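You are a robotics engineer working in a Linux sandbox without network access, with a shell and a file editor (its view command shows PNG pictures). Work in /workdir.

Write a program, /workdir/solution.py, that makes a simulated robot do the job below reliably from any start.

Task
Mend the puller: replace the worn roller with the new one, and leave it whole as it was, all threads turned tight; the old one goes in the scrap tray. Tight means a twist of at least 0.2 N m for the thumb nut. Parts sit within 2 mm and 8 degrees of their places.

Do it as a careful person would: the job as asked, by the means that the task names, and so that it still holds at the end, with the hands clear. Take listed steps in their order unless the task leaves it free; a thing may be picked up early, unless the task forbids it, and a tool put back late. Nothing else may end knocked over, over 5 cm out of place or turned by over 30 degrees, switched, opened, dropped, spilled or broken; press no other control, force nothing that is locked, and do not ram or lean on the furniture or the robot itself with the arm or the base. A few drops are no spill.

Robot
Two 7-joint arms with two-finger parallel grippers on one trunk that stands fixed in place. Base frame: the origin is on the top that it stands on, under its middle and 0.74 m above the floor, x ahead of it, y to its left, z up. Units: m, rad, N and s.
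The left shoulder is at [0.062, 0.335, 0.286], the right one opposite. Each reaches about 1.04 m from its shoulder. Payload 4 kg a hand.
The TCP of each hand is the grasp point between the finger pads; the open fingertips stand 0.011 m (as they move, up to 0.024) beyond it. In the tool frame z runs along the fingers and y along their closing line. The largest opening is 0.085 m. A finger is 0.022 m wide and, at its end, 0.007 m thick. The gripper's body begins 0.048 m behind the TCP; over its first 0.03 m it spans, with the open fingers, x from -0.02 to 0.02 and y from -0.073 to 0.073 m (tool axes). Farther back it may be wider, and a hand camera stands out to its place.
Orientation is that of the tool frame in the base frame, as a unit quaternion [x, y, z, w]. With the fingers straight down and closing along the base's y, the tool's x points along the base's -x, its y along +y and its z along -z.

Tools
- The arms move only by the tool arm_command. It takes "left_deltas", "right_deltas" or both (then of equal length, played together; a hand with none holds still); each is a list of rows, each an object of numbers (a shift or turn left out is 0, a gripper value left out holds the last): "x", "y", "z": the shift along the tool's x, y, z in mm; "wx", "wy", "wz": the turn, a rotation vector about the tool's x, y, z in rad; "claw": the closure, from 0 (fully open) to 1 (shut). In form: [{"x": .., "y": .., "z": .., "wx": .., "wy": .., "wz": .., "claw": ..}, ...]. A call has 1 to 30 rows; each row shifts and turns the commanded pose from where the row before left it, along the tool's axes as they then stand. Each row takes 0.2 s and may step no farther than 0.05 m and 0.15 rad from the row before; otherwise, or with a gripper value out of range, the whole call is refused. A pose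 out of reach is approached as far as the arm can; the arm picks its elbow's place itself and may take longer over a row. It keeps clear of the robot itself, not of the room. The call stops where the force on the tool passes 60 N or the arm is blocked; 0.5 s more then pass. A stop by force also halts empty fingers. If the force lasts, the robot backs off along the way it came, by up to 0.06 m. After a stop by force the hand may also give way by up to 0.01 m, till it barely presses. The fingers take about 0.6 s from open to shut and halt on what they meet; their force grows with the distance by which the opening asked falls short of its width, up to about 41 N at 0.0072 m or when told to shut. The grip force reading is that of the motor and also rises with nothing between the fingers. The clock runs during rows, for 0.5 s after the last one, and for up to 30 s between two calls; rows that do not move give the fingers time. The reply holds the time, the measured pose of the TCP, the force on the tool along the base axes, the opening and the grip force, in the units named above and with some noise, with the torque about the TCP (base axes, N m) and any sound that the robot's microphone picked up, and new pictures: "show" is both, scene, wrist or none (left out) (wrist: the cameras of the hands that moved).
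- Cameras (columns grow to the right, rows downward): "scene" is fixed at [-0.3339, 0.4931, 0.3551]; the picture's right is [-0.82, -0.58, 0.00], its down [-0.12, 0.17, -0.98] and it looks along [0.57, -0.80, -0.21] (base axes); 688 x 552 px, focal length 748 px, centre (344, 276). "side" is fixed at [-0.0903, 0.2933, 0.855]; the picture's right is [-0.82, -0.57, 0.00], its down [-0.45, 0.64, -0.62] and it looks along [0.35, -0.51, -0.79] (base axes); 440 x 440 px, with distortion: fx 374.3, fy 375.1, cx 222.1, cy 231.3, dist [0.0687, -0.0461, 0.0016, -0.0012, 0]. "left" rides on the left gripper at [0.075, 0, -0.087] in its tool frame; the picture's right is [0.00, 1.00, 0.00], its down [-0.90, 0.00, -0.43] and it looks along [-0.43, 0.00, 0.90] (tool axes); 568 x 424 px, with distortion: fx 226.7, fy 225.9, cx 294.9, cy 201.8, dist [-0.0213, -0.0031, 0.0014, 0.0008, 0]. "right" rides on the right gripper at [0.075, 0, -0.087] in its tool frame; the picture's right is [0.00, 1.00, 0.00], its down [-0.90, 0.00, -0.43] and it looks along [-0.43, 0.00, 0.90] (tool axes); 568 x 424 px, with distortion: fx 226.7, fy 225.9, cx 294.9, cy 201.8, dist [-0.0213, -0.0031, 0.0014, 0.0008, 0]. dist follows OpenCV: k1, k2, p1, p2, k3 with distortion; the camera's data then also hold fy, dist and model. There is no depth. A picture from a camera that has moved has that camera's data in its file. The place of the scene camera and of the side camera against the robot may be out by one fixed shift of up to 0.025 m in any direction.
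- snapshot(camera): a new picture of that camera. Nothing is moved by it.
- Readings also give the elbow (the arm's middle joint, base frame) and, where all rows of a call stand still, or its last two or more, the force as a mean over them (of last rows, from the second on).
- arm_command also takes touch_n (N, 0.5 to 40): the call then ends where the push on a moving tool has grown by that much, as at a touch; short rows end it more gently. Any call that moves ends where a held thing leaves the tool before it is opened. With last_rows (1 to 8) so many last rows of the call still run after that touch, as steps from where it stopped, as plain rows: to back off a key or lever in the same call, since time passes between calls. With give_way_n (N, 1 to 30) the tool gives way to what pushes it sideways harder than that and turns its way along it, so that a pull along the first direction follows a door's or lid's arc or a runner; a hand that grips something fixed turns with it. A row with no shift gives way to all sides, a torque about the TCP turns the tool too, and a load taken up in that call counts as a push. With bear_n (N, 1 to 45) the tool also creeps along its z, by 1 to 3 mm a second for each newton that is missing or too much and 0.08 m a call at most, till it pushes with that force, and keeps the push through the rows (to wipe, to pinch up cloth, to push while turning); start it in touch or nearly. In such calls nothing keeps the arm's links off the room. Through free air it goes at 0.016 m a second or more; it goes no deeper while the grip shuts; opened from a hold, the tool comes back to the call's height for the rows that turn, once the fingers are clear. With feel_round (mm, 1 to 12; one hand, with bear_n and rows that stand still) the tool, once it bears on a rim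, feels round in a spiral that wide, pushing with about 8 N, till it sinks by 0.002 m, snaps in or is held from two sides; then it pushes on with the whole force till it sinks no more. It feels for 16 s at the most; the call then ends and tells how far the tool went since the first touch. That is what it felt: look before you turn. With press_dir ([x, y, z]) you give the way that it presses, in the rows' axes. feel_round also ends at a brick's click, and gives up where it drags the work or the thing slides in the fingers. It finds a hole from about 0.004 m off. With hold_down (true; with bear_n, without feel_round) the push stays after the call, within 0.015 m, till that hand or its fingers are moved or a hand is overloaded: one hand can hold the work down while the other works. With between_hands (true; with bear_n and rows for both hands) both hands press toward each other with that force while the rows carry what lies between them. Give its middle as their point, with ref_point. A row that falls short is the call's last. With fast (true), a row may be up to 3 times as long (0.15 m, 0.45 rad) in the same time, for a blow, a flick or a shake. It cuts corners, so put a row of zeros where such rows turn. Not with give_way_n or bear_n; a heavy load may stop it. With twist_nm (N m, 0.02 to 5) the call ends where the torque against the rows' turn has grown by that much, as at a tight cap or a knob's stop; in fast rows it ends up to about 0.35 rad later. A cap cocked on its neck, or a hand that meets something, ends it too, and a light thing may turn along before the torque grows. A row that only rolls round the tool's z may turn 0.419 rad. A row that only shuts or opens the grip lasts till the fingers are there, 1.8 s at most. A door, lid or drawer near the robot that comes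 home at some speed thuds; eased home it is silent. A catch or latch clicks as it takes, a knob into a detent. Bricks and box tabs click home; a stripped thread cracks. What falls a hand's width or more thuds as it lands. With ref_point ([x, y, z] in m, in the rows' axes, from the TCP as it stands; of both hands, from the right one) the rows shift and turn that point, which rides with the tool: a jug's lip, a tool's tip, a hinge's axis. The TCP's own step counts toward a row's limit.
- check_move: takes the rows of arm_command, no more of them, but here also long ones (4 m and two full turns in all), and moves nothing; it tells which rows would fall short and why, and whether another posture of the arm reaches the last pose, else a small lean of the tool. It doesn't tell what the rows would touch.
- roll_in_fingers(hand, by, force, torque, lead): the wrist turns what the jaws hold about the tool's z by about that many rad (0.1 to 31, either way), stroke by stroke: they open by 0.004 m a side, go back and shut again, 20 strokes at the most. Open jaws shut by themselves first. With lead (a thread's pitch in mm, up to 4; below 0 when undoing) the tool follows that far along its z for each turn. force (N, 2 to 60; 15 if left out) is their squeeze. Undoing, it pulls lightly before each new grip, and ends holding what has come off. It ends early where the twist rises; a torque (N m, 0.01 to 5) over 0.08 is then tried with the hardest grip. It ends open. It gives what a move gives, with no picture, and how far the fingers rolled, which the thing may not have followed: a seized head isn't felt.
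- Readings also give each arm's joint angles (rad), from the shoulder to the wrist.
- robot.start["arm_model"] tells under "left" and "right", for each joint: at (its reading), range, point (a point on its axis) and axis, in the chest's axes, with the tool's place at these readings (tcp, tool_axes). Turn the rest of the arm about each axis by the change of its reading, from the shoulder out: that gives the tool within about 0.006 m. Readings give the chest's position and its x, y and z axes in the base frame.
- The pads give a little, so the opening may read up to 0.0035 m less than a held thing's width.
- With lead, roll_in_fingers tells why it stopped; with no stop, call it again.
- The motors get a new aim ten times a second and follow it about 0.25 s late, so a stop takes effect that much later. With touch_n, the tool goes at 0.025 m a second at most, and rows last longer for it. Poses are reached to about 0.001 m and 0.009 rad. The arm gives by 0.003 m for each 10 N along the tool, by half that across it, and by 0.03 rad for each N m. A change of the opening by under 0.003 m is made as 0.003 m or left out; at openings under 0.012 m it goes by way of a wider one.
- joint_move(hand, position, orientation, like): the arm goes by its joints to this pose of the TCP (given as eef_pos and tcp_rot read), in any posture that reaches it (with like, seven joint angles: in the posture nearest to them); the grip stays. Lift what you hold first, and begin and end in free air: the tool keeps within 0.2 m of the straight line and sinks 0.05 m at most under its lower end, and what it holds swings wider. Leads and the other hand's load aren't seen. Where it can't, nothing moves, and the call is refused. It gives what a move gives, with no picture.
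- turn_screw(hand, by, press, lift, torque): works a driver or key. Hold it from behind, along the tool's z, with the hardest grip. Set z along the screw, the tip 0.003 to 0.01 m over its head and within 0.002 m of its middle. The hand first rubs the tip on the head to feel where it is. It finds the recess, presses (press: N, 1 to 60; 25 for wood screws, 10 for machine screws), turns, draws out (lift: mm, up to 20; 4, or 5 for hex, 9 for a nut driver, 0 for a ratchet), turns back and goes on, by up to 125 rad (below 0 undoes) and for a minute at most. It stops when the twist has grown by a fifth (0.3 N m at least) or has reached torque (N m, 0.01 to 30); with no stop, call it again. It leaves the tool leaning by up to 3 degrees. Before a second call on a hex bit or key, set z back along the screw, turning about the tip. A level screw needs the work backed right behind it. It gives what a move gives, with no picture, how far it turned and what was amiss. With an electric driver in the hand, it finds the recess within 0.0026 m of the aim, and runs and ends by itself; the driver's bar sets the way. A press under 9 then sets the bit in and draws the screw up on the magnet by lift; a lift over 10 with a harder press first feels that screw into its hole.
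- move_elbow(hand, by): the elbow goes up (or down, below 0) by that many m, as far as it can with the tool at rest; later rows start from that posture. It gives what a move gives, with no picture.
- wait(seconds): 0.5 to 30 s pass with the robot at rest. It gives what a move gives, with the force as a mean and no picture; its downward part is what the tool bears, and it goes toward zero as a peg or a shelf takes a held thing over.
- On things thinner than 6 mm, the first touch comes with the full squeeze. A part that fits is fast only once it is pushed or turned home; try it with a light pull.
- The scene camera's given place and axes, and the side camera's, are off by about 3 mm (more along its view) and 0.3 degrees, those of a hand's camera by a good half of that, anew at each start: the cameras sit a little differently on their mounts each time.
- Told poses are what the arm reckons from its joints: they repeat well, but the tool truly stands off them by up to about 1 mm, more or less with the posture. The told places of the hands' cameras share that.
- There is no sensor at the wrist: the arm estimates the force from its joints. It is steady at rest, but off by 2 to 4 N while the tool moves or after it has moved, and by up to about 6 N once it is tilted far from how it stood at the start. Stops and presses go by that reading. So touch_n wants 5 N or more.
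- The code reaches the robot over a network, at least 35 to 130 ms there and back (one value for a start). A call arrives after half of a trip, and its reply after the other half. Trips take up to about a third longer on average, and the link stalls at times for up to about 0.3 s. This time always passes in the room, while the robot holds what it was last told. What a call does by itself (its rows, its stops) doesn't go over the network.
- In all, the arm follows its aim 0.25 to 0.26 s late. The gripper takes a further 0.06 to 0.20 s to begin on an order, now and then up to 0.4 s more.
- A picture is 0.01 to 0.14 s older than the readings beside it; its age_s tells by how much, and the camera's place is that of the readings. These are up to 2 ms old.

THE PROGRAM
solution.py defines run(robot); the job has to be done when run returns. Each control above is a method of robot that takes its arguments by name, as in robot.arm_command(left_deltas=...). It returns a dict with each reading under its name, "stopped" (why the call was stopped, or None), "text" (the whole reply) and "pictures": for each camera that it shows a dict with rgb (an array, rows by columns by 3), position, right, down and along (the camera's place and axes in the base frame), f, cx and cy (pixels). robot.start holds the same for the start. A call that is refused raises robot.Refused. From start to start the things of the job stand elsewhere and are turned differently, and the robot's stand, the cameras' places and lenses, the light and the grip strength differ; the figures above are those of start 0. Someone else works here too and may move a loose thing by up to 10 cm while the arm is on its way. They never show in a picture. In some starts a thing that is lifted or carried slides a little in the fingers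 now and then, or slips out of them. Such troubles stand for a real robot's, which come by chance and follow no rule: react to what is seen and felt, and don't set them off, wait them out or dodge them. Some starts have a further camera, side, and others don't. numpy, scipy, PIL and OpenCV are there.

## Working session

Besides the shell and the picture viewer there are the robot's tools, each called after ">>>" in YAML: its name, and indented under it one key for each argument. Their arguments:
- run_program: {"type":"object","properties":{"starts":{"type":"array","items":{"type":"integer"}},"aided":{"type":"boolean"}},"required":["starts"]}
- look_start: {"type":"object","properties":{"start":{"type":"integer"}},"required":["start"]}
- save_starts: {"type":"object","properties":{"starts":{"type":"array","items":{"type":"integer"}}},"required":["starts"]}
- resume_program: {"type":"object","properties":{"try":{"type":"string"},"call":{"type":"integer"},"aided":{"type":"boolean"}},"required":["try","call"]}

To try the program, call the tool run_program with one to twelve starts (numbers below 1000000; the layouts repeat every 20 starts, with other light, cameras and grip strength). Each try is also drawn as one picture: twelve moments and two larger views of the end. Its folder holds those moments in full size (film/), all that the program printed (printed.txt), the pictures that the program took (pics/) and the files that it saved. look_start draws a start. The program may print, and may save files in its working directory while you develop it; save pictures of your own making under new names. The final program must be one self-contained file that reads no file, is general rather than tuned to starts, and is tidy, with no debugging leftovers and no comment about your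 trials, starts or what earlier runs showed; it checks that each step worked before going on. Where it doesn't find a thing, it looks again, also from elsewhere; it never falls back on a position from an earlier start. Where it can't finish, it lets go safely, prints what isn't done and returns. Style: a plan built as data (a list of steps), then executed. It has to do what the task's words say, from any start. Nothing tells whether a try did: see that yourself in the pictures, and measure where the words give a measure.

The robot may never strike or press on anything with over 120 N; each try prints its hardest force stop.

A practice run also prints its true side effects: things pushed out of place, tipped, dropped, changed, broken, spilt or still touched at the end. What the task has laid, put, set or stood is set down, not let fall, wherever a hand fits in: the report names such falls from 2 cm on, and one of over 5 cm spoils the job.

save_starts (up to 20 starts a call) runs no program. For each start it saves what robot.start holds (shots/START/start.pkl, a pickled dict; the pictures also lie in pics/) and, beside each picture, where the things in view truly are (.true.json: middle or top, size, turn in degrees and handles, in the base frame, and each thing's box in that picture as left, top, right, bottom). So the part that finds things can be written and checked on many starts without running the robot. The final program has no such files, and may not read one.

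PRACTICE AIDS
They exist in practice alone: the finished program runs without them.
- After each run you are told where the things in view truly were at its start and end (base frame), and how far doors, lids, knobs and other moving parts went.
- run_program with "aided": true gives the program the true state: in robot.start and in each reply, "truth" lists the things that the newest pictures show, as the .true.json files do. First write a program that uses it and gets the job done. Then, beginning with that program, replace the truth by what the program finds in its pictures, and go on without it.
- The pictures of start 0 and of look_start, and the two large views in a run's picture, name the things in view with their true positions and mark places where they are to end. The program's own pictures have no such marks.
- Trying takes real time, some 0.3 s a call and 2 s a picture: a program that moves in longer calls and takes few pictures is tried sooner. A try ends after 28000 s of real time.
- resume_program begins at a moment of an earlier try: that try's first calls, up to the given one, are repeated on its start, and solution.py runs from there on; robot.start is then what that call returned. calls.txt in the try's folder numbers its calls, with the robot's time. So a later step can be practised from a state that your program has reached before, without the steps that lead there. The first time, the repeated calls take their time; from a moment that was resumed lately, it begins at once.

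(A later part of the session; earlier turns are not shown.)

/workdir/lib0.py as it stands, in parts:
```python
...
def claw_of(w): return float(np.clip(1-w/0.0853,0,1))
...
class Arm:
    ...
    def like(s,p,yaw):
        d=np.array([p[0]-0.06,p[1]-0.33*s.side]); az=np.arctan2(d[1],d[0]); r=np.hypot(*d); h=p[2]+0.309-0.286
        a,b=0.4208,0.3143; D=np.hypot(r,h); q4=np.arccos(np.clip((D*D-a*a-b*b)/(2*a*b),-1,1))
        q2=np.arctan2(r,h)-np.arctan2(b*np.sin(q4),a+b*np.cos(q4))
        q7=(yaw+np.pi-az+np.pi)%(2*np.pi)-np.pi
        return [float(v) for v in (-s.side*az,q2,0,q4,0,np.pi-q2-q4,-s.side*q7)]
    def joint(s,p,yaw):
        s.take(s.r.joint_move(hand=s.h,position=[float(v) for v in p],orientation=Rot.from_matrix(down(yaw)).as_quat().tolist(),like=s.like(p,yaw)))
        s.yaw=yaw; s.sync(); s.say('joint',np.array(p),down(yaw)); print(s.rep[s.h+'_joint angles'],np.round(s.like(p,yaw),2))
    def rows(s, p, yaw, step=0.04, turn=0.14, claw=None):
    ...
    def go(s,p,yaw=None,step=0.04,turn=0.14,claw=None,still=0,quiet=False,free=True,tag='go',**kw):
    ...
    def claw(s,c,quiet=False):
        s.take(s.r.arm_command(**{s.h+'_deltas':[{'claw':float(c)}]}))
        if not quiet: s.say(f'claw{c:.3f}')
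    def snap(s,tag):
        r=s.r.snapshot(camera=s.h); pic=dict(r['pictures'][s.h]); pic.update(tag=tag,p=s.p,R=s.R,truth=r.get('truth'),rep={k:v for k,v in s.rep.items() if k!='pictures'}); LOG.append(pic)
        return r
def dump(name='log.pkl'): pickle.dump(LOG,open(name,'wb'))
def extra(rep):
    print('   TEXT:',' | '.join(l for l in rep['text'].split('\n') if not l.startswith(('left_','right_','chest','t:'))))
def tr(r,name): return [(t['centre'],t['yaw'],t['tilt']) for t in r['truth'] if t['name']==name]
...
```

```bash
cd /workdir; ls runs; cut -c1-170 runs/008*/printed.txt | head -62 | sed 's/ q7.*//'
```

```text
002_start5
003_start5
004_start5
005_start5
006_start5
007_start5
008_start5
===== roller
(0, 0) footz 68.0 xy [-0.4 -0.8] dF [ 0.2  0.2 -1.9] M [-0.06  0.07  0.03]
(0.8, 0) footz 71.1 xy [ 0.1 -0.7] dF [-1.  -0.6  7.8] M [-0.05  0.25 -0.03]
(1.6, 0) footz 72.0 xy [ 0.5 -0.3] dF [-2.5 -2.7  9.7] M [-0.16  0.08  0.  ]
(2.4, 0) footz 72.4 xy [ 2.3 -0.6] dF [ 0.3 -2.7  9.6] M [-0.06  0.09  0.07]
(0, 0.8) footz 71.9 xy [0.  0.2] dF [-0.8 -0.5  7.5] M [-0.27  0.05  0.19]
(0, 1.6) footz 72.7 xy [-0.2  1.5] dF [-0.5 -1.6  9.6] M [-0.29  0.03 -0.01]
(0, 3.0) footz 72.6 xy [0.4 3.3] dF [-1.  -1.9  9.8] M [-0.39 -0.01  0.05]
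[([0.29, 0.041, 0.091], 0.0, 0)]
r seat [290.   39.2  49. ] err [ 0.  -0.8  0.8] rot [0. 0. 3.] F [-1.0, 0.0, 4.0] M [-0.22, -0.12, 0.03] op 0.0359 g 42.4
[([0.29, 0.04, 0.029], 0.0, 0)]
===== bearing plate
(0, 0) footz 82.0 xy [-0.2  0.6] dF [-0.2  0.7 -0.5] M [-0.13  0.03  0.09]
(0.8, 0) footz 81.9 xy [0.1 0.6] dF [-1.1  0.4 -0.3] M [-0.1  -0.22  0.  ]
(1.6, 0) footz 84.3 xy [0.9 0.8] dF [-0.4 -1.9  4.3] M [ 0.21  0.02 -0.16]
(2.4, 0) footz 84.3 xy [1.2 0.5] dF [-1.2 -0.3  5.2] M [ 0.11  0.39 -0.27]
(0, 0.8) footz 82.2 xy [-0.3  1.3] dF [-0.9 -0.3 -0.5] M [-0.01 -0.12  0.08]
(0, 1.6) footz 81.4 xy [0.2 1.4] dF [-0.4 -1.6  0.3] M [-0.29  0.2   0.08]
(0, 3.0) footz 82.2 xy [0.3 1.2] dF [1.  1.6 0.4] M [-0.47  0.01  0.04]
[([0.29, 0.025, 0.093], -90.0, 5)]
r seat [290.1  25.7  68.9] err [0.1 0.7 1.2] rot [-6. -0.  1.] F [0.0, 3.4, -0.3] M [-0.52, -0.11, 0.11] op 0.0441 g 42.6
[([0.29, 0.025, 0.049], -90.0, 0)]
===== large gear
r seat [290.   39.7  78.7] err [ 0.  -0.3  1.5] rot [1. 1. 3.] F [1.2, 3.1, 2.2] M [-0.54, 0.12, 0.09] op 0.0359 g 43.0
[([0.29, 0.04, 0.058], -91.0, 0)]
===== small gear
r seat [290.1   7.7  78.5] err [ 0.1 -0.3  0.4] rot [-1.  4.  3.] F [-1.0, 0.5, 0.0] M [-0.18, 0.19, 0.15] op 0.026 g 42.8
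[([0.29, 0.008, 0.058], -90.0, 0)]
===== spacer
(0, 0) footz 82.1 xy [0.2 0.6] dF [-0.4  0.1  1.3] M [-0.25 -0.07  0.03]
(0.8, 0) footz 81.6 xy [0.2 0.2] dF [-2.9 -1.  -0.1] M [-0.16 -0.13  0.06]
(1.6, 0) footz 88.1 xy [1.9 0.8] dF [-0.5 -3.  13.1] M [-0.38  0.14  0.02]
(2.4, 0) footz 88.4 xy [2.6 0.7] dF [-0.5 -2.2 11.8] M [-0.3   0.19  0.04]
(0, 0.8) footz 81.8 xy [0.2 1. ] dF [-0.6 -0.8  0.5] M [-0.18 -0.05  0.05]
(0, 1.6) footz 86.9 xy [-0.5  1.3] dF [-1.4 -3.1 10.5] M [-0.42 -0.09 -0.02]
(0, 3.0) footz 88.1 xy [0. 3.] dF [-1.  -2.6 12. ] M [-0.21  0.01  0.06]
[([0.291, 0.085, 0.097], -90.0, 0), ([0.361, 0.164, 0.007], -90.0, 0)]
r seat [290.2  85.3  79.7] err [0.2 0.3 0.2] rot [0. 0. 3.] F [0.9, 2.7, 2.3] M [-0.38, 0.13, 0.14] op 0.0151 g 42.5
[([0.29, 0.085, 0.06], -90.0, 0), ([0.361, 0.164, 0.007], -90.0, 0)]
===== spacer
r seat [289.8 -34.   80.8] err [-0.2  1.   1.3] rot [0. 0. 3.] F [-0.6, 0.8, 4.0] M [-0.19, 0.05, 0.03] op 0.0151 g 42.7
[([0.29, 0.085, 0.06], -90.0, 0), ([0.29, -0.035, 0.06], -90.0, 0)]
===== gear cover
r seat [290.   25.2  90.6] err [0.  0.2 0.9] rot [-1.  1.  3.] F [0.8, -1.8, 0.2] M [0.14, 0.14, 0.07] op 0.0441 g 42.6
[([0.29, 0.025, 0.071], -90.0, 0)]
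===== thumb nut
(0, 0) footz 82.8 xy [-0.6  0. ] dF [-0.4 -1.4  4.9] M [-0.01  0.17  0.  ]
(0.8, 0) footz 82.7 xy [-0.1  0. ] dF [-1.9 -1.2  3.9] M [-0.26  0.11  0.05]
(1.6, 0) footz 88.8 xy [2.  0.3] dF [-1.5 -4.6 15. ] M [-0.25  0.05 -0.01]
(2.4, 0) footz 88.6 xy [2.1 0.3] dF [-1.5 -2.3 14.4] M [-0.21  0.04 -0.03]
(0, 0.8) footz 82.8 xy [-0.4  0. ] dF [-2.1 -1.4  2.1] M [ 0.11 -0.09  0.03]
(0, 1.6) footz 82.7 xy [-0.3  0.4] dF [-1.7 -4.1  3.7] M [-0.17  0.05 -0.03]
(0, 3.0) footz 88.9 xy [0.4 3.5] dF [-1.  -3.7 14.6] M [-0.57  0.04 -0.03]
[([0.29, 0.084, 0.097], -90.0, 0), ([0.291, 0.165, 0.008], -89.0, 0)]
r on [289.5  85.4 109.4] err [-0.5  0.4  2.8] rot [ 0.  0. -1.] F [-1.7, 2.9, 3.2] M [-0.33, -0.1, 0.02] op 0.0256 g 42.4
r turned [289.8  84.4 108.8] err [-0.2 -0.6  2.2] rot [ 2. -1.  1.] F [-1.1, 0.5, 5.6] M [-0.17, 0.25, -0.1] op 0.0256 g 42.1
[([0.29, 0.085, 0.089], 135.0, 0), ([0.291, 0.165, 0.008], -89.0, 0)]
r turned [289.3  85.1 105.8] err [-0.7  0.1 -0.8] rot [ 4. -2. -5.] F [0.0, -4.9, -1.3] M [0.29, 0.11, -0.04] op 0.0256 g 42.7
[([0.29, 0.085, 0.089], -45.0, 0), ([0.291, 0.165, 0.008], -89.0, 0)]
r turned [289.2  85.1 105.6] err [-0.8  0.1 -1. ] rot [ 1.  2. -5.] F [-0.2, -4.8, -1.1] M [0.3, 0.13, -0.12] op 0.0256 g 42.8
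[([0.29, 0.085, 0.088], 134.0, 0), ([0.291, 0.165, 0.008], -89.0, 0)]
r turned [289.1  84.6 106.8] err [-0.9 -0.4  0.8] rot [ 2. -1.  1.] F [0.2, 0.9, 0.0] M [-0.24, 0.17, -0.15] op 0.0256 g 42.9
```

```bash
cd /workdir; cat lib0.py > solution.py; cat >> solution.py <<'E'
import time
def run(robot):
  t0=time.time()
  try:
    O=Arm(robot,'left'); L=Arm(robot,'right')
    O.say=L.say=lambda *a,**k:None
    O.go([O.p[0],O.p[1],0.42]); O.joint([0.40,0.45,0.42],0.9)
    L.go([L.p[0],L.p[1],0.42]); L.joint([0.30,-0.20,0.38],Y)
    c=None
    for p in ([0.30,-0.20,0.33],[0.24,-0.02,0.33],[0.24,0.17,0.33]):
        L.go(p,Y,still=1); r=L.snap('survey')
        if tr(r,'gear cover'): c=tr(r,'gear cover')[0][0]
    L.go([c[0],c[1],0.2],Y)
    for y,dy,z in ((-90,0,0.19),(-90,-0.04,0.125),(-180,0,0.125),(-270,0.04,0.125),(-90,0.0,0.125)):
        L.go([c[0],c[1]+dy,z],np.radians(y),still=1); L.snap(f'cal')
    if abs(c[0]-0.14)<0.01:
        xy=[c[0],c[1]-0.06]
        L.go(xy+[0.125],Y,claw=claw_of(0.04)); L.go(xy+[0.1016],Y,step=0.015); L.claw(1.0)
        out=[]
        for d in list(range(3,31,3))+list(range(27,-37,-3)):
            L.go(xy+[0.1016],Y+np.radians(d),free=False,still=2); out.append((d,round(np.degrees(np.arctan2(-L.R[1,0],-L.R[0,0])-Y),1),L.M[2]))
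        print(' '.join(f'{a}:{b}:{m}' for a,b,m in out)); extra(L.rep); L.claw(claw_of(0.04)); L.go(xy+[0.13])
  except Abort as e: print('ABORT',str(e)[-300:])
  finally: dump(); print('real',t0,time.time())
E
```

```text
(no output)
```

>>> run_program:
  starts: [20,21,22,23]
  aided: true

```text
start 20: the program ran to its end; ended at 75 s after 58 calls; force stops 0; side effects: none; picture: runs/009_start20/film.png
truly, at the start (base frame, m): roller middle [0.101, -0.23, 0.015], turned -30.0 degrees; knurled wheel middle [0.14, 0.008, 0.029], turned -90.0 degrees; bearing plate middle [0.14, 0.025, 0.049], turned -90.0 degrees; large gear middle [0.14, 0.04, 0.058], turned -90.0 degrees; gear cover middle [0.14, 0.025, 0.071], turned -90.0 degrees; spacer middle [0.14, 0.085, 0.06], turned -90.0 degrees; thumb nut middle [0.14, 0.085, 0.082], turned -90.0 degrees; thumb nut middle [0.14, -0.035, 0.082], turned -90.0 degrees; worn roller middle [0.14, 0.04, 0.029], turned -90.0 degrees; scrap top [0.27, -0.29, 0.004], turned -90.0 degrees; elastic puller leaflet middle [0.429, -0.115, 0.133], turned -90.0 degrees; scrap tray middle [0.27, -0.29, 0.014], turned -90.0 degrees
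truly, at the end (base frame, m): roller middle [0.101, -0.23, 0.015], turned -30.0 degrees; knurled wheel middle [0.14, 0.008, 0.029], turned -90.0 degrees; bearing plate middle [0.14, 0.025, 0.049], turned -90.0 degrees; large gear middle [0.14, 0.04, 0.058], turned -90.0 degrees; gear cover middle [0.14, 0.025, 0.071], turned -90.0 degrees; spacer middle [0.14, 0.085, 0.06], turned -90.0 degrees; thumb nut middle [0.14, 0.085, 0.082], turned -90.0 degrees; thumb nut middle [0.14, -0.035, 0.082], turned -105.0 degrees; worn roller middle [0.14, 0.04, 0.029], turned -90.0 degrees; scrap top [0.27, -0.29, 0.004], turned -90.0 degrees; elastic puller leaflet middle [0.429, -0.115, 0.133], turned -90.0 degrees; scrap tray middle [0.27, -0.29, 0.014], turned -90.0 degrees; tension unit leaflet middle [0.429, 0.485, 0.133], turned -90.0 degrees
[-0.316, 0.11, 0.035, 1.381, -0.007, 1.649, 2.59] [-0.34  0.11  0.    1.38  0.    1.65  2.58]
[0.539, -0.099, 0.04, 1.719, 0.005, 1.52, 1.072] [ 0.5  -0.1   0.    1.72  0.    1.52  1.07]
3:2.8:-0.16 6:5.7:0.01 9:8.8:-0.17 12:11.7:-0.12 15:14.5:-0.07 18:17.7:-0.16 21:20.4:-0.1 24:23.7:-0.12 27:26.5:-0.06 30:29.6:-0.05 27:27.1:-0.05 24:23.6:-0.03 21:21.1:-0.03 18:18.0:-0.04 15:15.0:0.02 12:11.8:-0.03 9:8.8:0.05 6:6.2:0.16 3:3.1:0.04 0:0.2:0.19 -3:-2.9:0.07 -6:-5.6:0.38 -9:-8.5:0.26 -12:-11.4:0.31 -15:-14.4:0.27 -18:-17.2:0.4 -21:-20.4:0.58 -24:-23.5:0.29 -27:-26.4:0.5 -30:-29.4:0.38 -33:-32.5:0.19 -36:-35.5:0.39
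   TEXT: right joints allow a turn about the tool's z of: [3.665, -4.712]
real 1798603498.3939617 1798603717.6138988

start 21: the program ran to its end; ended at 32 s after 21 calls; force stops 0; side effects: none; picture: runs/009_start21/film.png
truly, at the start (base frame, m): roller middle [0.381, 0.095, 0.015], turned -44.0 degrees; knurled wheel middle [0.24, 0.008, 0.029], turned -90.0 degrees; bearing plate middle [0.24, 0.025, 0.049], turned -90.0 degrees; large gear middle [0.24, 0.04, 0.058], turned -90.0 degrees; gear cover middle [0.24, 0.025, 0.071], turned -90.0 degrees; spacer middle [0.24, -0.035, 0.06], turned -90.0 degrees; thumb nut middle [0.24, 0.085, 0.082], turned -90.0 degrees; thumb nut middle [0.24, -0.035, 0.082], turned -90.0 degrees; worn roller middle [0.24, 0.04, 0.029], turned -90.0 degrees; scrap top [0.37, -0.29, 0.004], turned -90.0 degrees; elastic puller leaflet middle [0.533, -0.126, 0.133], turned -89.0 degrees; scrap tray middle [0.37, -0.29, 0.014], turned -90.0 degrees
truly, at the end (base frame, m): roller middle [0.381, 0.095, 0.015], turned -44.0 degrees; knurled wheel middle [0.24, 0.008, 0.029], turned -90.0 degrees; bearing plate middle [0.24, 0.025, 0.049], turned -90.0 degrees; large gear middle [0.24, 0.04, 0.058], turned -90.0 degrees; gear cover middle [0.24, 0.025, 0.071], turned -90.0 degrees; spacer middle [0.24, -0.035, 0.06], turned -90.0 degrees; thumb nut middle [0.24, 0.085, 0.082], turned -90.0 degrees; thumb nut middle [0.24, -0.035, 0.082], turned -90.0 degrees; worn roller middle [0.24, 0.04, 0.029], turned -90.0 degrees; scrap top [0.37, -0.29, 0.004], turned -90.0 degrees; elastic puller leaflet middle [0.533, -0.126, 0.133], turned -89.0 degrees; scrap tray middle [0.37, -0.29, 0.014], turned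 -90.0 degrees; tension unit leaflet middle [0.529, 0.485, 0.133], turned -90.0 degrees
[-0.291, 0.108, 0.063, 1.382, -0.009, 1.646, 2.592] [-0.34  0.11  0.    1.38  0.    1.65  2.58]
[0.422, -0.094, -0.056, 1.712, -0.009, 1.525, 1.093] [ 0.5  -0.1   0.    1.72  0.    1.52  1.07]
real 1798603503.2547512 1798603537.9499776

start 22: the program ran to its end; ended at 32 s after 21 calls; force stops 0; side effects: none; picture: runs/009_start22/film.png
truly, at the start (base frame, m): roller middle [0.186, -0.106, 0.015], turned 42.0 degrees; knurled wheel middle [0.19, 0.008, 0.029], turned -90.0 degrees; bearing plate middle [0.19, 0.025, 0.049], turned -90.0 degrees; large gear middle [0.19, 0.04, 0.058], turned -90.0 degrees; small gear middle [0.19, 0.008, 0.058], turned -90.0 degrees; gear cover middle [0.19, 0.025, 0.071], turned -90.0 degrees; spacer middle [0.19, -0.035, 0.06], turned -90.0 degrees; thumb nut middle [0.19, 0.085, 0.082], turned -90.0 degrees; thumb nut middle [0.19, -0.035, 0.082], turned -90.0 degrees; worn roller middle [0.19, 0.04, 0.029], turned -90.0 degrees; scrap top [0.32, -0.29, 0.004], turned -90.0 degrees; elastic puller leaflet middle [0.479, -0.141, 0.133], turned -91.0 degrees; scrap tray middle [0.32, -0.29, 0.014], turned -90.0 degrees; tension unit leaflet middle [0.479, 0.485, 0.133], turned -90.0 degrees
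truly, at the end (base frame, m): roller middle [0.186, -0.106, 0.015], turned 42.0 degrees; knurled wheel middle [0.19, 0.008, 0.029], turned -90.0 degrees; bearing plate middle [0.19, 0.025, 0.049], turned -90.0 degrees; large gear middle [0.19, 0.04, 0.058], turned -90.0 degrees; small gear middle [0.19, 0.008, 0.058], turned -90.0 degrees; gear cover middle [0.19, 0.025, 0.071], turned -90.0 degrees; spacer middle [0.19, -0.035, 0.06], turned -90.0 degrees; thumb nut middle [0.19, 0.085, 0.082], turned -90.0 degrees; thumb nut middle [0.19, -0.035, 0.082], turned -90.0 degrees; worn roller middle [0.19, 0.04, 0.029], turned -90.0 degrees; scrap top [0.32, -0.29, 0.004], turned -90.0 degrees; elastic puller leaflet middle [0.479, -0.141, 0.133], turned -91.0 degrees; tension unit leaflet middle [0.479, 0.485, 0.133], turned -90.0 degrees; scrap tray middle [0.32, -0.29, 0.014], turned -90.0 degrees
[-0.367, 0.112, -0.026, 1.379, 0.003, 1.651, 2.578] [-0.34  0.11  0.    1.38  0.    1.65  2.58]
[0.468, -0.096, -0.023, 1.714, -0.002, 1.525, 1.082] [ 0.5  -0.1   0.    1.72  0.    1.52  1.07]
real 1798603503.4930742 1798603539.7475023

start 23: the program ran to its end; ended at 33 s after 21 calls; force stops 0; side effects: none; picture: runs/009_start23/film.png
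truly, at the start (base frame, m): roller middle [0.355, -0.019, 0.015], turned -37.0 degrees; knurled wheel middle [0.24, 0.058, 0.029], turned -90.0 degrees; bearing plate middle [0.24, 0.075, 0.049], turned -90.0 degrees; large gear middle [0.24, 0.09, 0.058], turned -90.0 degrees; small gear middle [0.24, 0.058, 0.058], turned -90.0 degrees; gear cover middle [0.24, 0.075, 0.071], turned -90.0 degrees; spacer middle [0.24, 0.135, 0.06], turned -90.0 degrees; spacer middle [0.24, 0.015, 0.06], turned -90.0 degrees; thumb nut middle [0.24, 0.135, 0.082], turned -90.0 degrees; thumb nut middle [0.24, 0.015, 0.082], turned -90.0 degrees; worn roller middle [0.24, 0.09, 0.029], turned -90.0 degrees; scrap top [0.308, -0.171, 0.004], turned -177.0 degrees; elastic puller leaflet middle [0.517, -0.108, 0.133], turned -95.0 degrees; scrap tray middle [0.308, -0.171, 0.014], turned -177.0 degrees; tension unit leaflet middle [0.529, 0.535, 0.133], turned -90.0 degrees
truly, at the end (base frame, m): roller middle [0.355, -0.019, 0.015], turned -37.0 degrees; knurled wheel middle [0.24, 0.058, 0.029], turned -90.0 degrees; bearing plate middle [0.24, 0.075, 0.049], turned -90.0 degrees; large gear middle [0.24, 0.09, 0.058], turned -90.0 degrees; small gear middle [0.24, 0.058, 0.058], turned -90.0 degrees; gear cover middle [0.24, 0.075, 0.071], turned -90.0 degrees; spacer middle [0.24, 0.135, 0.06], turned -90.0 degrees; spacer middle [0.24, 0.015, 0.06], turned -90.0 degrees; thumb nut middle [0.24, 0.135, 0.082], turned -90.0 degrees; thumb nut middle [0.24, 0.015, 0.082], turned -90.0 degrees; worn roller middle [0.24, 0.09, 0.029], turned -90.0 degrees; scrap top [0.308, -0.171, 0.004], turned -177.0 degrees; scrap tray middle [0.308, -0.171, 0.014], turned -177.0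 degrees; elastic puller leaflet middle [0.517, -0.108, 0.133], turned -95.0 degrees; tension unit leaflet middle [0.529, 0.535, 0.133], turned -90.0 degrees
[-0.393, 0.117, -0.052, 1.37, 0.002, 1.656, 2.583] [-0.34  0.11  0.    1.38  0.    1.65  2.58]
[0.41, -0.096, -0.072, 1.714, -0.007, 1.525, 1.093] [ 0.5  -0.1   0.    1.72  0.    1.52  1.07]
real 1798603498.3773415 1798603536.6844404
```

```bash
cd /workdir; grep -h real runs/*_start2[0-3]/printed.txt
```

```text
real 1798603498.3939617 1798603717.6138988
real 1798603503.2547512 1798603537.9499776
real 1798603503.4930742 1798603539.7475023
real 1798603498.3773415 1798603536.6844404
```

```bash
cd /workdir
python3 - <<'E'
s=open('/workdir/solution.py').read()
a=s.index("    if abs(c[0]-0.14)<0.01:"); b=s.index("  except Abort as e")
s=s[:a]+s[b:]
s=s.replace("; print(s.rep[s.h+'_joint angles'],np.round(s.like(p,yaw),2))","")
open('/workdir/solution.py','w').write(s)
E
```

```text
(no output)
```

>>> run_program:
  starts: [24,25,26,27,28,29,30,31,32,34,35,36]
  aided: true

```text
start 24: the program ran to its end; ended at 31 s after 21 calls; force stops 0; side effects: none; picture: runs/010_start24/film.png
truly, at the start (base frame, m): roller middle [0.205, -0.077, 0.015], turned 161.0 degrees; knurled wheel middle [0.24, 0.058, 0.029], turned -90.0 degrees; bearing plate middle [0.24, 0.075, 0.049], turned -90.0 degrees; gear cover middle [0.24, 0.075, 0.071], turned -90.0 degrees; spacer middle [0.24, 0.015, 0.06], turned -90.0 degrees; thumb nut middle [0.24, 0.135, 0.082], turned -90.0 degrees; thumb nut middle [0.24, 0.015, 0.082], turned -90.0 degrees; worn roller middle [0.24, 0.09, 0.029], turned -90.0 degrees; scrap top [0.337, -0.182, 0.004], turned -87.0 degrees; elastic puller leaflet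 middle [0.518, -0.076, 0.133], turned -86.0 degrees; scrap tray middle [0.337, -0.182, 0.014], turned -87.0 degrees; tension unit leaflet middle [0.529, 0.535, 0.133], turned -90.0 degrees
truly, at the end (base frame, m): roller middle [0.205, -0.077, 0.015], turned 161.0 degrees; knurled wheel middle [0.24, 0.058, 0.029], turned -90.0 degrees; bearing plate middle [0.24, 0.075, 0.049], turned -90.0 degrees; gear cover middle [0.24, 0.075, 0.071], turned -90.0 degrees; spacer middle [0.24, 0.015, 0.06], turned -90.0 degrees; thumb nut middle [0.24, 0.135, 0.082], turned -90.0 degrees; thumb nut middle [0.24, 0.015, 0.082], turned -90.0 degrees; worn roller middle [0.24, 0.09, 0.029], turned -90.0 degrees; scrap top [0.337, -0.182, 0.004], turned -87.0 degrees; scrap tray middle [0.337, -0.182, 0.014], turned -87.0 degrees; elastic puller leaflet middle [0.518, -0.076, 0.133], turned -86.0 degrees; tension unit leaflet middle [0.529, 0.535, 0.133], turned -90.0 degrees
real 1798603815.1508038 1798603862.5904815

start 25: the program ran to its end; ended at 30 s after 21 calls; force stops 0; side effects: none; picture: runs/010_start25/film.png
truly, at the start (base frame, m): roller middle [0.249, -0.075, 0.015], turned 0.0 degrees; knurled wheel middle [0.29, 0.008, 0.029], turned -90.0 degrees; bearing plate middle [0.29, 0.025, 0.049], turned -90.0 degrees; large gear middle [0.29, 0.04, 0.058], turned -90.0 degrees; small gear middle [0.29, 0.008, 0.058], turned -90.0 degrees; gear cover middle [0.29, 0.025, 0.071], turned -90.0 degrees; spacer middle [0.29, 0.085, 0.06], turned -90.0 degrees; thumb nut middle [0.29, 0.085, 0.082], turned -90.0 degrees; thumb nut middle [0.29, -0.035, 0.082], turned -90.0 degrees; worn roller middle [0.29, 0.04, 0.029], turned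 -90.0 degrees; scrap top [0.36, -0.131, 0.004], turned -8.0 degrees; elastic puller leaflet middle [0.569, -0.067, 0.133], turned -94.0 degrees; scrap tray middle [0.36, -0.131, 0.014], turned -8.0 degrees; tension unit leaflet middle [0.579, 0.485, 0.133], turned -90.0 degrees
truly, at the end (base frame, m): roller middle [0.249, -0.075, 0.015], turned 0.0 degrees; knurled wheel middle [0.29, 0.008, 0.029], turned -90.0 degrees; bearing plate middle [0.29, 0.025, 0.049], turned -90.0 degrees; large gear middle [0.29, 0.04, 0.058], turned -90.0 degrees; small gear middle [0.29, 0.008, 0.058], turned -90.0 degrees; gear cover middle [0.29, 0.025, 0.071], turned -90.0 degrees; spacer middle [0.29, 0.085, 0.06], turned -90.0 degrees; thumb nut middle [0.29, 0.085, 0.082], turned -90.0 degrees; thumb nut middle [0.29, -0.035, 0.082], turned -90.0 degrees; worn roller middle [0.29, 0.04, 0.029], turned -90.0 degrees; scrap top [0.36, -0.131, 0.004], turned -8.0 degrees; scrap tray middle [0.36, -0.131, 0.014], turned -8.0 degrees; elastic puller leaflet middle [0.569, -0.067, 0.133], turned -94.0 degrees; tension unit leaflet middle [0.579, 0.485, 0.133], turned -90.0 degrees
real 1798603814.1458848 1798603860.1048808

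start 26: the program ran to its end; ended at 34 s after 21 calls; force stops 0; side effects: none; picture: runs/010_start26/film.png
truly, at the start (base frame, m): roller middle [0.28, -0.146, 0.015], turned -12.0 degrees; knurled wheel middle [0.24, 0.058, 0.029], turned -90.0 degrees; bearing plate middle [0.24, 0.075, 0.049], turned -90.0 degrees; large gear middle [0.24, 0.09, 0.058], turned -90.0 degrees; small gear middle [0.24, 0.058, 0.058], turned -90.0 degrees; gear cover middle [0.24, 0.075, 0.071], turned -90.0 degrees; spacer middle [0.24, 0.015, 0.06], turned -90.0 degrees; thumb nut middle [0.24, 0.135, 0.082], turned -90.0 degrees; thumb nut middle [0.24, 0.015, 0.082], turned -90.0 degrees; worn roller middle [0.24, 0.09, 0.029], turned -90.0 degrees; scrap top [0.156, -0.012, 0.004], turned -93.0 degrees; elastic puller leaflet middle [0.479, 0.038, 0.133], turned -89.0 degrees; tension unit leaflet middle [0.529, 0.535, 0.133], turned -90.0 degrees; scrap tray middle [0.156, -0.012, 0.014], turned -93.0 degrees
truly, at the end (base frame, m): roller middle [0.28, -0.146, 0.015], turned -12.0 degrees; knurled wheel middle [0.24, 0.058, 0.029], turned -90.0 degrees; bearing plate middle [0.24, 0.075, 0.049], turned -90.0 degrees; large gear middle [0.24, 0.09, 0.058], turned -90.0 degrees; small gear middle [0.24, 0.058, 0.058], turned -90.0 degrees; gear cover middle [0.24, 0.075, 0.071], turned -90.0 degrees; spacer middle [0.24, 0.015, 0.06], turned -90.0 degrees; thumb nut middle [0.24, 0.135, 0.082], turned -90.0 degrees; thumb nut middle [0.24, 0.015, 0.082], turned -90.0 degrees; worn roller middle [0.24, 0.09, 0.029], turned -90.0 degrees; scrap top [0.156, -0.012, 0.004], turned -93.0 degrees; scrap tray middle [0.156, -0.012, 0.014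], turned -93.0 degrees; elastic puller leaflet middle [0.479, 0.038, 0.133], turned -89.0 degrees; tension unit leaflet middle [0.529, 0.535, 0.133], turned -90.0 degrees
real 1798603849.0215857 1798603895.9140403

start 27: the program ran to its end; ended at 31 s after 21 calls; force stops 0; side effects: none; picture: runs/010_start27/film.png
truly, at the start (base frame, m): roller middle [0.347, -0.275, 0.015], turned -17.0 degrees; knurled wheel middle [0.29, 0.008, 0.029], turned -90.0 degrees; bearing plate middle [0.29, 0.025, 0.049], turned -90.0 degrees; large gear middle [0.29, 0.04, 0.058], turned -90.0 degrees; small gear middle [0.29, 0.008, 0.058], turned -90.0 degrees; gear cover middle [0.29, 0.025, 0.071], turned -90.0 degrees; spacer middle [0.29, 0.085, 0.06], turned -90.0 degrees; thumb nut middle [0.29, 0.085, 0.082], turned -90.0 degrees; thumb nut middle [0.29, -0.035, 0.082], turned -90.0 degrees; worn roller middle [0.29, 0.04, 0.029], turned -90.0 degrees; scrap top [0.343, -0.174, 0.004], turned 100.0 degrees; elastic puller leaflet middle [0.579, -0.115, 0.133], turned -90.0 degrees; scrap tray middle [0.343, -0.174, 0.014], turned 100.0 degrees; tension unit leaflet middle [0.579, 0.485, 0.133], turned -90.0 degrees
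truly, at the end (base frame, m): roller middle [0.347, -0.275, 0.015], turned -17.0 degrees; knurled wheel middle [0.29, 0.008, 0.029], turned -90.0 degrees; bearing plate middle [0.29, 0.025, 0.049], turned -90.0 degrees; large gear middle [0.29, 0.04, 0.058], turned -90.0 degrees; small gear middle [0.29, 0.008, 0.058], turned -90.0 degrees; gear cover middle [0.29, 0.025, 0.071], turned -90.0 degrees; spacer middle [0.29, 0.085, 0.06], turned -90.0 degrees; thumb nut middle [0.29, 0.085, 0.082], turned -90.0 degrees; thumb nut middle [0.29, -0.035, 0.082], turned -90.0 degrees; worn roller middle [0.29, 0.04, 0.029], turned -90.0 degrees; scrap top [0.343, -0.174, 0.004], turned 100.0 degrees; scrap tray middle [0.343, -0.174, 0.014], turned 100.0 degrees; elastic puller leaflet middle [0.579, -0.115, 0.133], turned -90.0 degrees; tension unit leaflet middle [0.579, 0.485, 0.133], turned -90.0 degrees
real 1798603779.7048903 1798603822.4587755

start 28: the program ran to its end; ended at 34 s after 21 calls; force stops 0; side effects: none; picture: runs/010_start28/film.png
truly, at the start (base frame, m): roller middle [0.408, 0.001, 0.015], turned 173.0 degrees; knurled wheel middle [0.29, 0.008, 0.029], turned -90.0 degrees; bearing plate middle [0.29, 0.025, 0.049], turned -90.0 degrees; large gear middle [0.29, 0.04, 0.058], turned -90.0 degrees; small gear middle [0.29, 0.008, 0.058], turned -90.0 degrees; gear cover middle [0.29, 0.025, 0.071], turned -90.0 degrees; spacer middle [0.29, -0.035, 0.06], turned -90.0 degrees; thumb nut middle [0.29, 0.085, 0.082], turned -90.0 degrees; thumb nut middle [0.29, -0.035, 0.082], turned -90.0 degrees; worn roller middle [0.29, 0.04, 0.029], turned -90.0 degrees; scrap top [0.327, -0.177, 0.004], turned -148.0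 degrees; elastic puller leaflet middle [0.569, -0.166, 0.133], turned -91.0 degrees; scrap tray middle [0.327, -0.177, 0.014], turned -148.0 degrees; tension unit leaflet middle [0.579, 0.485, 0.133], turned -90.0 degrees
truly, at the end (base frame, m): roller middle [0.408, 0.001, 0.015], turned 173.0 degrees; knurled wheel middle [0.29, 0.008, 0.029], turned -90.0 degrees; bearing plate middle [0.29, 0.025, 0.049], turned -90.0 degrees; large gear middle [0.29, 0.04, 0.058], turned -90.0 degrees; small gear middle [0.29, 0.008, 0.058], turned -90.0 degrees; gear cover middle [0.29, 0.025, 0.071], turned -90.0 degrees; spacer middle [0.29, -0.035, 0.06], turned -90.0 degrees; thumb nut middle [0.29, 0.085, 0.082], turned -90.0 degrees; thumb nut middle [0.29, -0.035, 0.082], turned -90.0 degrees; worn roller middle [0.29, 0.04, 0.029], turned -90.0 degrees; scrap top [0.327, -0.177, 0.004], turned -148.0 degrees; scrap tray middle [0.327, -0.177, 0.014], turned -148.0 degrees; elastic puller leaflet middle [0.569, -0.166, 0.133], turned -91.0 degrees; tension unit leaflet middle [0.579, 0.485, 0.133], turned -90.0 degrees
real 1798603779.9088755 1798603822.9159012

start 29: the program ran to its end; ended at 31 s after 21 calls; force stops 0; side effects: none; picture: runs/010_start29/film.png
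truly, at the start (base frame, m): roller middle [0.382, -0.073, 0.015], turned -175.0 degrees; knurled wheel middle [0.29, 0.008, 0.029], turned -90.0 degrees; bearing plate middle [0.29, 0.025, 0.049], turned -90.0 degrees; large gear middle [0.29, 0.04, 0.058], turned -90.0 degrees; gear cover middle [0.29, 0.025, 0.071], turned -90.0 degrees; spacer middle [0.29, -0.035, 0.06], turned -90.0 degrees; thumb nut middle [0.29, 0.085, 0.082], turned -90.0 degrees; thumb nut middle [0.29, -0.035, 0.082], turned -90.0 degrees; worn roller middle [0.29, 0.04, 0.029], turned -90.0 degrees; scrap top [0.42, -0.29, 0.004], turned -90.0 degrees; elastic puller leaflet middle [0.585, -0.035, 0.133], turned -91.0 degrees; scrap tray middle [0.42, -0.29, 0.014], turned -90.0 degrees; tension unit leaflet middle [0.579, 0.485, 0.133], turned -90.0 degrees
truly, at the end (base frame, m): roller middle [0.382, -0.073, 0.015], turned -175.0 degrees; knurled wheel middle [0.29, 0.008, 0.029], turned -90.0 degrees; bearing plate middle [0.29, 0.025, 0.049], turned -90.0 degrees; large gear middle [0.29, 0.04, 0.058], turned -90.0 degrees; gear cover middle [0.29, 0.025, 0.071], turned -90.0 degrees; spacer middle [0.29, -0.035, 0.06], turned -90.0 degrees; thumb nut middle [0.29, 0.085, 0.082], turned -90.0 degrees; thumb nut middle [0.29, -0.035, 0.082], turned -90.0 degrees; worn roller middle [0.29, 0.04, 0.029], turned -90.0 degrees; scrap top [0.42, -0.29, 0.004], turned -90.0 degrees; elastic puller leaflet middle [0.585, -0.035, 0.133], turned -91.0 degrees; scrap tray middle [0.42, -0.29, 0.014], turned -90.0 degrees; tension unit leaflet middle [0.579, 0.485, 0.133], turned -90.0 degrees
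real 1798603849.3389564 1798603893.3597174

start 30: the program ran to its end; ended at 34 s after 21 calls; force stops 0; side effects: none; picture: runs/010_start30/film.png
truly, at the start (base frame, m): roller middle [0.433, 0.027, 0.015], turned -52.0 degrees; knurled wheel middle [0.29, 0.058, 0.029], turned -90.0 degrees; bearing plate middle [0.29, 0.075, 0.049], turned -90.0 degrees; large gear middle [0.29, 0.09, 0.058], turned -90.0 degrees; gear cover middle [0.29, 0.075, 0.071], turned -90.0 degrees; spacer middle [0.29, 0.135, 0.06], turned -90.0 degrees; thumb nut middle [0.29, 0.135, 0.082], turned -90.0 degrees; thumb nut middle [0.29, 0.015, 0.082], turned -90.0 degrees; worn roller middle [0.29, 0.09, 0.029], turned -90.0 degrees; scrap top [0.324, -0.137, 0.004], turned -80.0 degrees; elastic puller leaflet middle [0.582, -0.03, 0.133], turned -89.0 degrees; scrap tray middle [0.324, -0.137, 0.014], turned -80.0 degrees; tension unit leaflet middle [0.579, 0.535, 0.133], turned -90.0 degrees
truly, at the end (base frame, m): roller middle [0.433, 0.027, 0.015], turned -52.0 degrees; knurled wheel middle [0.29, 0.058, 0.029], turned -90.0 degrees; bearing plate middle [0.29, 0.075, 0.049], turned -90.0 degrees; large gear middle [0.29, 0.09, 0.058], turned -90.0 degrees; gear cover middle [0.29, 0.075, 0.071], turned -90.0 degrees; spacer middle [0.29, 0.135, 0.06], turned -90.0 degrees; thumb nut middle [0.29, 0.135, 0.082], turned -90.0 degrees; thumb nut middle [0.29, 0.015, 0.082], turned -90.0 degrees; worn roller middle [0.29, 0.09, 0.029], turned -90.0 degrees; scrap top [0.324, -0.137, 0.004], turned -80.0 degrees; scrap tray middle [0.324, -0.137, 0.014], turned -80.0 degrees; elastic puller leaflet middle [0.582, -0.03, 0.133], turned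 -89.0 degrees; tension unit leaflet middle [0.579, 0.535, 0.133], turned -90.0 degrees
real 1798603770.4153135 1798603812.000655

start 31: the program ran to its end; ended at 33 s after 21 calls; force stops 0; side effects: none; picture: runs/010_start31/film.png
truly, at the start (base frame, m): roller middle [0.144, -0.2, 0.015], turned 17.0 degrees; knurled wheel middle [0.14, 0.058, 0.029], turned -90.0 degrees; bearing plate middle [0.14, 0.075, 0.049], turned -90.0 degrees; large gear middle [0.14, 0.09, 0.058], turned -90.0 degrees; small gear middle [0.14, 0.058, 0.058], turned -90.0 degrees; gear cover middle [0.14, 0.075, 0.071], turned -90.0 degrees; spacer middle [0.14, 0.135, 0.06], turned -90.0 degrees; thumb nut middle [0.14, 0.135, 0.082], turned -90.0 degrees; thumb nut middle [0.14, 0.015, 0.082], turned -90.0 degrees; worn roller middle [0.14, 0.09, 0.029], turned -90.0 degrees; scrap top [0.27, -0.24, 0.004], turned -90.0 degrees; elastic puller leaflet middle [0.432, -0.099, 0.133], turned -89.0 degrees; scrap tray middle [0.27, -0.24, 0.014], turned -90.0 degrees; tension unit leaflet middle [0.429, 0.535, 0.133], turned -90.0 degrees
truly, at the end (base frame, m): roller middle [0.144, -0.2, 0.015], turned 17.0 degrees; knurled wheel middle [0.14, 0.058, 0.029], turned -90.0 degrees; bearing plate middle [0.14, 0.075, 0.049], turned -90.0 degrees; large gear middle [0.14, 0.09, 0.058], turned -90.0 degrees; small gear middle [0.14, 0.058, 0.058], turned -90.0 degrees; gear cover middle [0.14, 0.075, 0.071], turned -90.0 degrees; spacer middle [0.14, 0.135, 0.06], turned -90.0 degrees; thumb nut middle [0.14, 0.135, 0.082], turned -90.0 degrees; thumb nut middle [0.14, 0.015, 0.082], turned -90.0 degrees; worn roller middle [0.14, 0.09,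 0.029], turned -90.0 degrees; scrap top [0.27, -0.24, 0.004], turned -90.0 degrees; elastic puller leaflet middle [0.432, -0.099, 0.133], turned -89.0 degrees; tension unit leaflet middle [0.429, 0.535, 0.133], turned -90.0 degrees; scrap tray middle [0.27, -0.24, 0.014], turned -90.0 degrees
real 1798603848.448925 1798603896.8926945

start 32: the program ran to its end; ended at 31 s after 21 calls; force stops 0; side effects: none; picture: runs/010_start32/film.png
truly, at the start (base frame, m): roller middle [0.159, 0.171, 0.015], turned 56.0 degrees; knurled wheel middle [0.24, 0.058, 0.029], turned -90.0 degrees; bearing plate middle [0.24, 0.075, 0.049], turned -90.0 degrees; large gear middle [0.24, 0.09, 0.058], turned -90.0 degrees; gear cover middle [0.24, 0.075, 0.071], turned -90.0 degrees; spacer middle [0.24, 0.135, 0.06], turned -90.0 degrees; thumb nut middle [0.24, 0.135, 0.082], turned -90.0 degrees; thumb nut middle [0.24, 0.015, 0.082], turned -90.0 degrees; worn roller middle [0.24, 0.09, 0.029], turned -90.0 degrees; scrap top [0.37, -0.24, 0.004], turned -90.0 degrees; elastic puller leaflet middle [0.532, -0.063, 0.133], turned -90.0 degrees; scrap tray middle [0.37, -0.24, 0.014], turned -90.0 degrees; tension unit leaflet middle [0.529, 0.535, 0.133], turned -90.0 degrees
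truly, at the end (base frame, m): roller middle [0.159, 0.171, 0.015], turned 56.0 degrees; knurled wheel middle [0.24, 0.058, 0.029], turned -90.0 degrees; bearing plate middle [0.24, 0.075, 0.049], turned -90.0 degrees; large gear middle [0.24, 0.09, 0.058], turned -90.0 degrees; gear cover middle [0.24, 0.075, 0.071], turned -90.0 degrees; spacer middle [0.24, 0.135, 0.06], turned -90.0 degrees; thumb nut middle [0.24, 0.135, 0.082], turned -90.0 degrees; thumb nut middle [0.24, 0.015, 0.082], turned -90.0 degrees; worn roller middle [0.24, 0.09, 0.029], turned -90.0 degrees; scrap top [0.37, -0.24, 0.004], turned -90.0 degrees; elastic puller leaflet middle [0.532, -0.063, 0.133], turned -90.0 degrees; scrap tray middle [0.37, -0.24, 0.014], turned -90.0 degrees; tension unit leaflet middle [0.529, 0.535, 0.133], turned -90.0 degrees
real 1798603808.0030484 1798603854.540033

start 34: the program ran to its end; ended at 31 s after 21 calls; force stops 0; side effects: none; picture: runs/010_start34/film.png
truly, at the start (base frame, m): roller middle [0.36, -0.062, 0.015], turned 176.0 degrees; knurled wheel middle [0.24, 0.008, 0.029], turned -90.0 degrees; bearing plate middle [0.24, 0.025, 0.049], turned -90.0 degrees; large gear middle [0.24, 0.04, 0.058], turned -90.0 degrees; small gear middle [0.24, 0.008, 0.058], turned -90.0 degrees; gear cover middle [0.24, 0.025, 0.071], turned -90.0 degrees; spacer middle [0.24, 0.085, 0.06], turned -90.0 degrees; spacer middle [0.24, -0.035, 0.06], turned -90.0 degrees; thumb nut middle [0.24, 0.085, 0.082], turned -90.0 degrees; thumb nut middle [0.24, -0.035, 0.082], turned -90.0 degrees; worn roller middle [0.24, 0.04, 0.029], turned -90.0 degrees; scrap top [0.278, -0.19, 0.004], turned 23.0 degrees; elastic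 puller leaflet middle [0.511, -0.126, 0.133], turned -89.0 degrees; scrap tray middle [0.278, -0.19, 0.014], turned 23.0 degrees; tension unit leaflet middle [0.529, 0.485, 0.133], turned -90.0 degrees
truly, at the end (base frame, m): roller middle [0.36, -0.062, 0.015], turned 176.0 degrees; knurled wheel middle [0.24, 0.008, 0.029], turned -90.0 degrees; bearing plate middle [0.24, 0.025, 0.049], turned -90.0 degrees; large gear middle [0.24, 0.04, 0.058], turned -90.0 degrees; small gear middle [0.24, 0.008, 0.058], turned -90.0 degrees; gear cover middle [0.24, 0.025, 0.071], turned -90.0 degrees; spacer middle [0.24, 0.085, 0.06], turned -90.0 degrees; spacer middle [0.24, -0.035, 0.06], turned -90.0 degrees; thumb nut middle [0.24, 0.085, 0.082], turned -90.0 degrees; thumb nut middle [0.24, -0.035, 0.082], turned -90.0 degrees; worn roller middle [0.24, 0.04, 0.029], turned -90.0 degrees; scrap top [0.278, -0.19, 0.004], turned 23.0 degrees; scrap tray middle [0.278, -0.19, 0.014], turned 23.0 degrees; elastic puller leaflet middle [0.511, -0.126, 0.133], turned -89.0 degrees; tension unit leaflet middle [0.529, 0.485, 0.133], turned -90.0 degrees
real 1798603807.4233003 1798603854.7838082

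start 35: the program ran to its end; ended at 32 s after 21 calls; force stops 0; side effects: none; picture: runs/010_start35/film.png
truly, at the start (base frame, m): roller middle [0.087, -0.096, 0.015], turned 153.0 degrees; knurled wheel middle [0.14, 0.058, 0.029], turned -90.0 degrees; bearing plate middle [0.14, 0.075, 0.049], turned -90.0 degrees; large gear middle [0.14, 0.09, 0.058], turned -90.0 degrees; gear cover middle [0.14, 0.075, 0.071], turned -90.0 degrees; spacer middle [0.14, 0.015, 0.06], turned -90.0 degrees; thumb nut middle [0.14, 0.135, 0.082], turned -90.0 degrees; thumb nut middle [0.14, 0.015, 0.082], turned -90.0 degrees; worn roller middle [0.14, 0.09, 0.029], turned -90.0 degrees; scrap top [0.231, -0.178, 0.004], turned 76.0 degrees; elastic puller leaflet middle [0.402, -0.02, 0.133], turned -90.0 degrees; scrap tray middle [0.231, -0.178, 0.014], turned 76.0 degrees; tension unit leaflet middle [0.429, 0.535, 0.133], turned -90.0 degrees
truly, at the end (base frame, m): roller middle [0.087, -0.096, 0.015], turned 153.0 degrees; knurled wheel middle [0.14, 0.058, 0.029], turned -90.0 degrees; bearing plate middle [0.14, 0.075, 0.049], turned -90.0 degrees; large gear middle [0.14, 0.09, 0.058], turned -90.0 degrees; gear cover middle [0.14, 0.075, 0.071], turned -90.0 degrees; spacer middle [0.14, 0.015, 0.06], turned -90.0 degrees; thumb nut middle [0.14, 0.135, 0.082], turned -90.0 degrees; thumb nut middle [0.14, 0.015, 0.082], turned -90.0 degrees; worn roller middle [0.14, 0.09, 0.029], turned -90.0 degrees; scrap top [0.231, -0.178, 0.004], turned 76.0 degrees; elastic puller leaflet middle [0.402, -0.02, 0.133], turned -90.0 degrees; scrap tray middle [0.231, -0.178, 0.014], turned 76.0 degrees; tension unit leaflet middle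 [0.429, 0.535, 0.133], turned -90.0 degrees
real 1798603852.8645508 1798603899.9369798

start 36: the program ran to its end; ended at 44 s after 21 calls; force stops 0; side effects: none; picture: runs/010_start36/film.png
truly, at the start (base frame, m): roller middle [0.278, 0.037, 0.015], turned 111.0 degrees; knurled wheel middle [0.14, 0.058, 0.029], turned -90.0 degrees; bearing plate middle [0.14, 0.075, 0.049], turned -90.0 degrees; small gear middle [0.14, 0.058, 0.058], turned -90.0 degrees; gear cover middle [0.14, 0.075, 0.071], turned -90.0 degrees; spacer middle [0.14, 0.015, 0.06], turned -90.0 degrees; thumb nut middle [0.14, 0.135, 0.082], turned -90.0 degrees; thumb nut middle [0.14, 0.015, 0.082], turned -90.0 degrees; worn roller middle [0.14, 0.09, 0.029], turned -90.0 degrees; scrap top [0.184, -0.106, 0.004], turned -16.0 degrees; elastic puller leaflet middle [0.429, -0.065, 0.133], turned -90.0 degrees; tension unit leaflet middle [0.429, 0.535, 0.133], turned -90.0 degrees; scrap tray middle [0.184, -0.106, 0.014], turned -16.0 degrees
truly, at the end (base frame, m): roller middle [0.278, 0.037, 0.015], turned 111.0 degrees; knurled wheel middle [0.14, 0.058, 0.029], turned -90.0 degrees; bearing plate middle [0.14, 0.075, 0.049], turned -90.0 degrees; small gear middle [0.14, 0.058, 0.058], turned -90.0 degrees; gear cover middle [0.14, 0.075, 0.071], turned -90.0 degrees; spacer middle [0.14, 0.015, 0.06], turned -90.0 degrees; thumb nut middle [0.14, 0.135, 0.082], turned -90.0 degrees; thumb nut middle [0.14, 0.015, 0.082], turned -90.0 degrees; worn roller middle [0.14, 0.09, 0.029], turned -90.0 degrees; scrap top [0.184, -0.106, 0.004], turned -16.0 degrees; scrap tray middle [0.184, -0.106, 0.014], turned -16.0 degrees; elastic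 puller leaflet middle [0.429, -0.065, 0.133], turned -90.0 degrees; tension unit leaflet middle [0.429, 0.535, 0.133], turned -90.0 degrees
real 1798603780.3946872 1798603836.6573005
```

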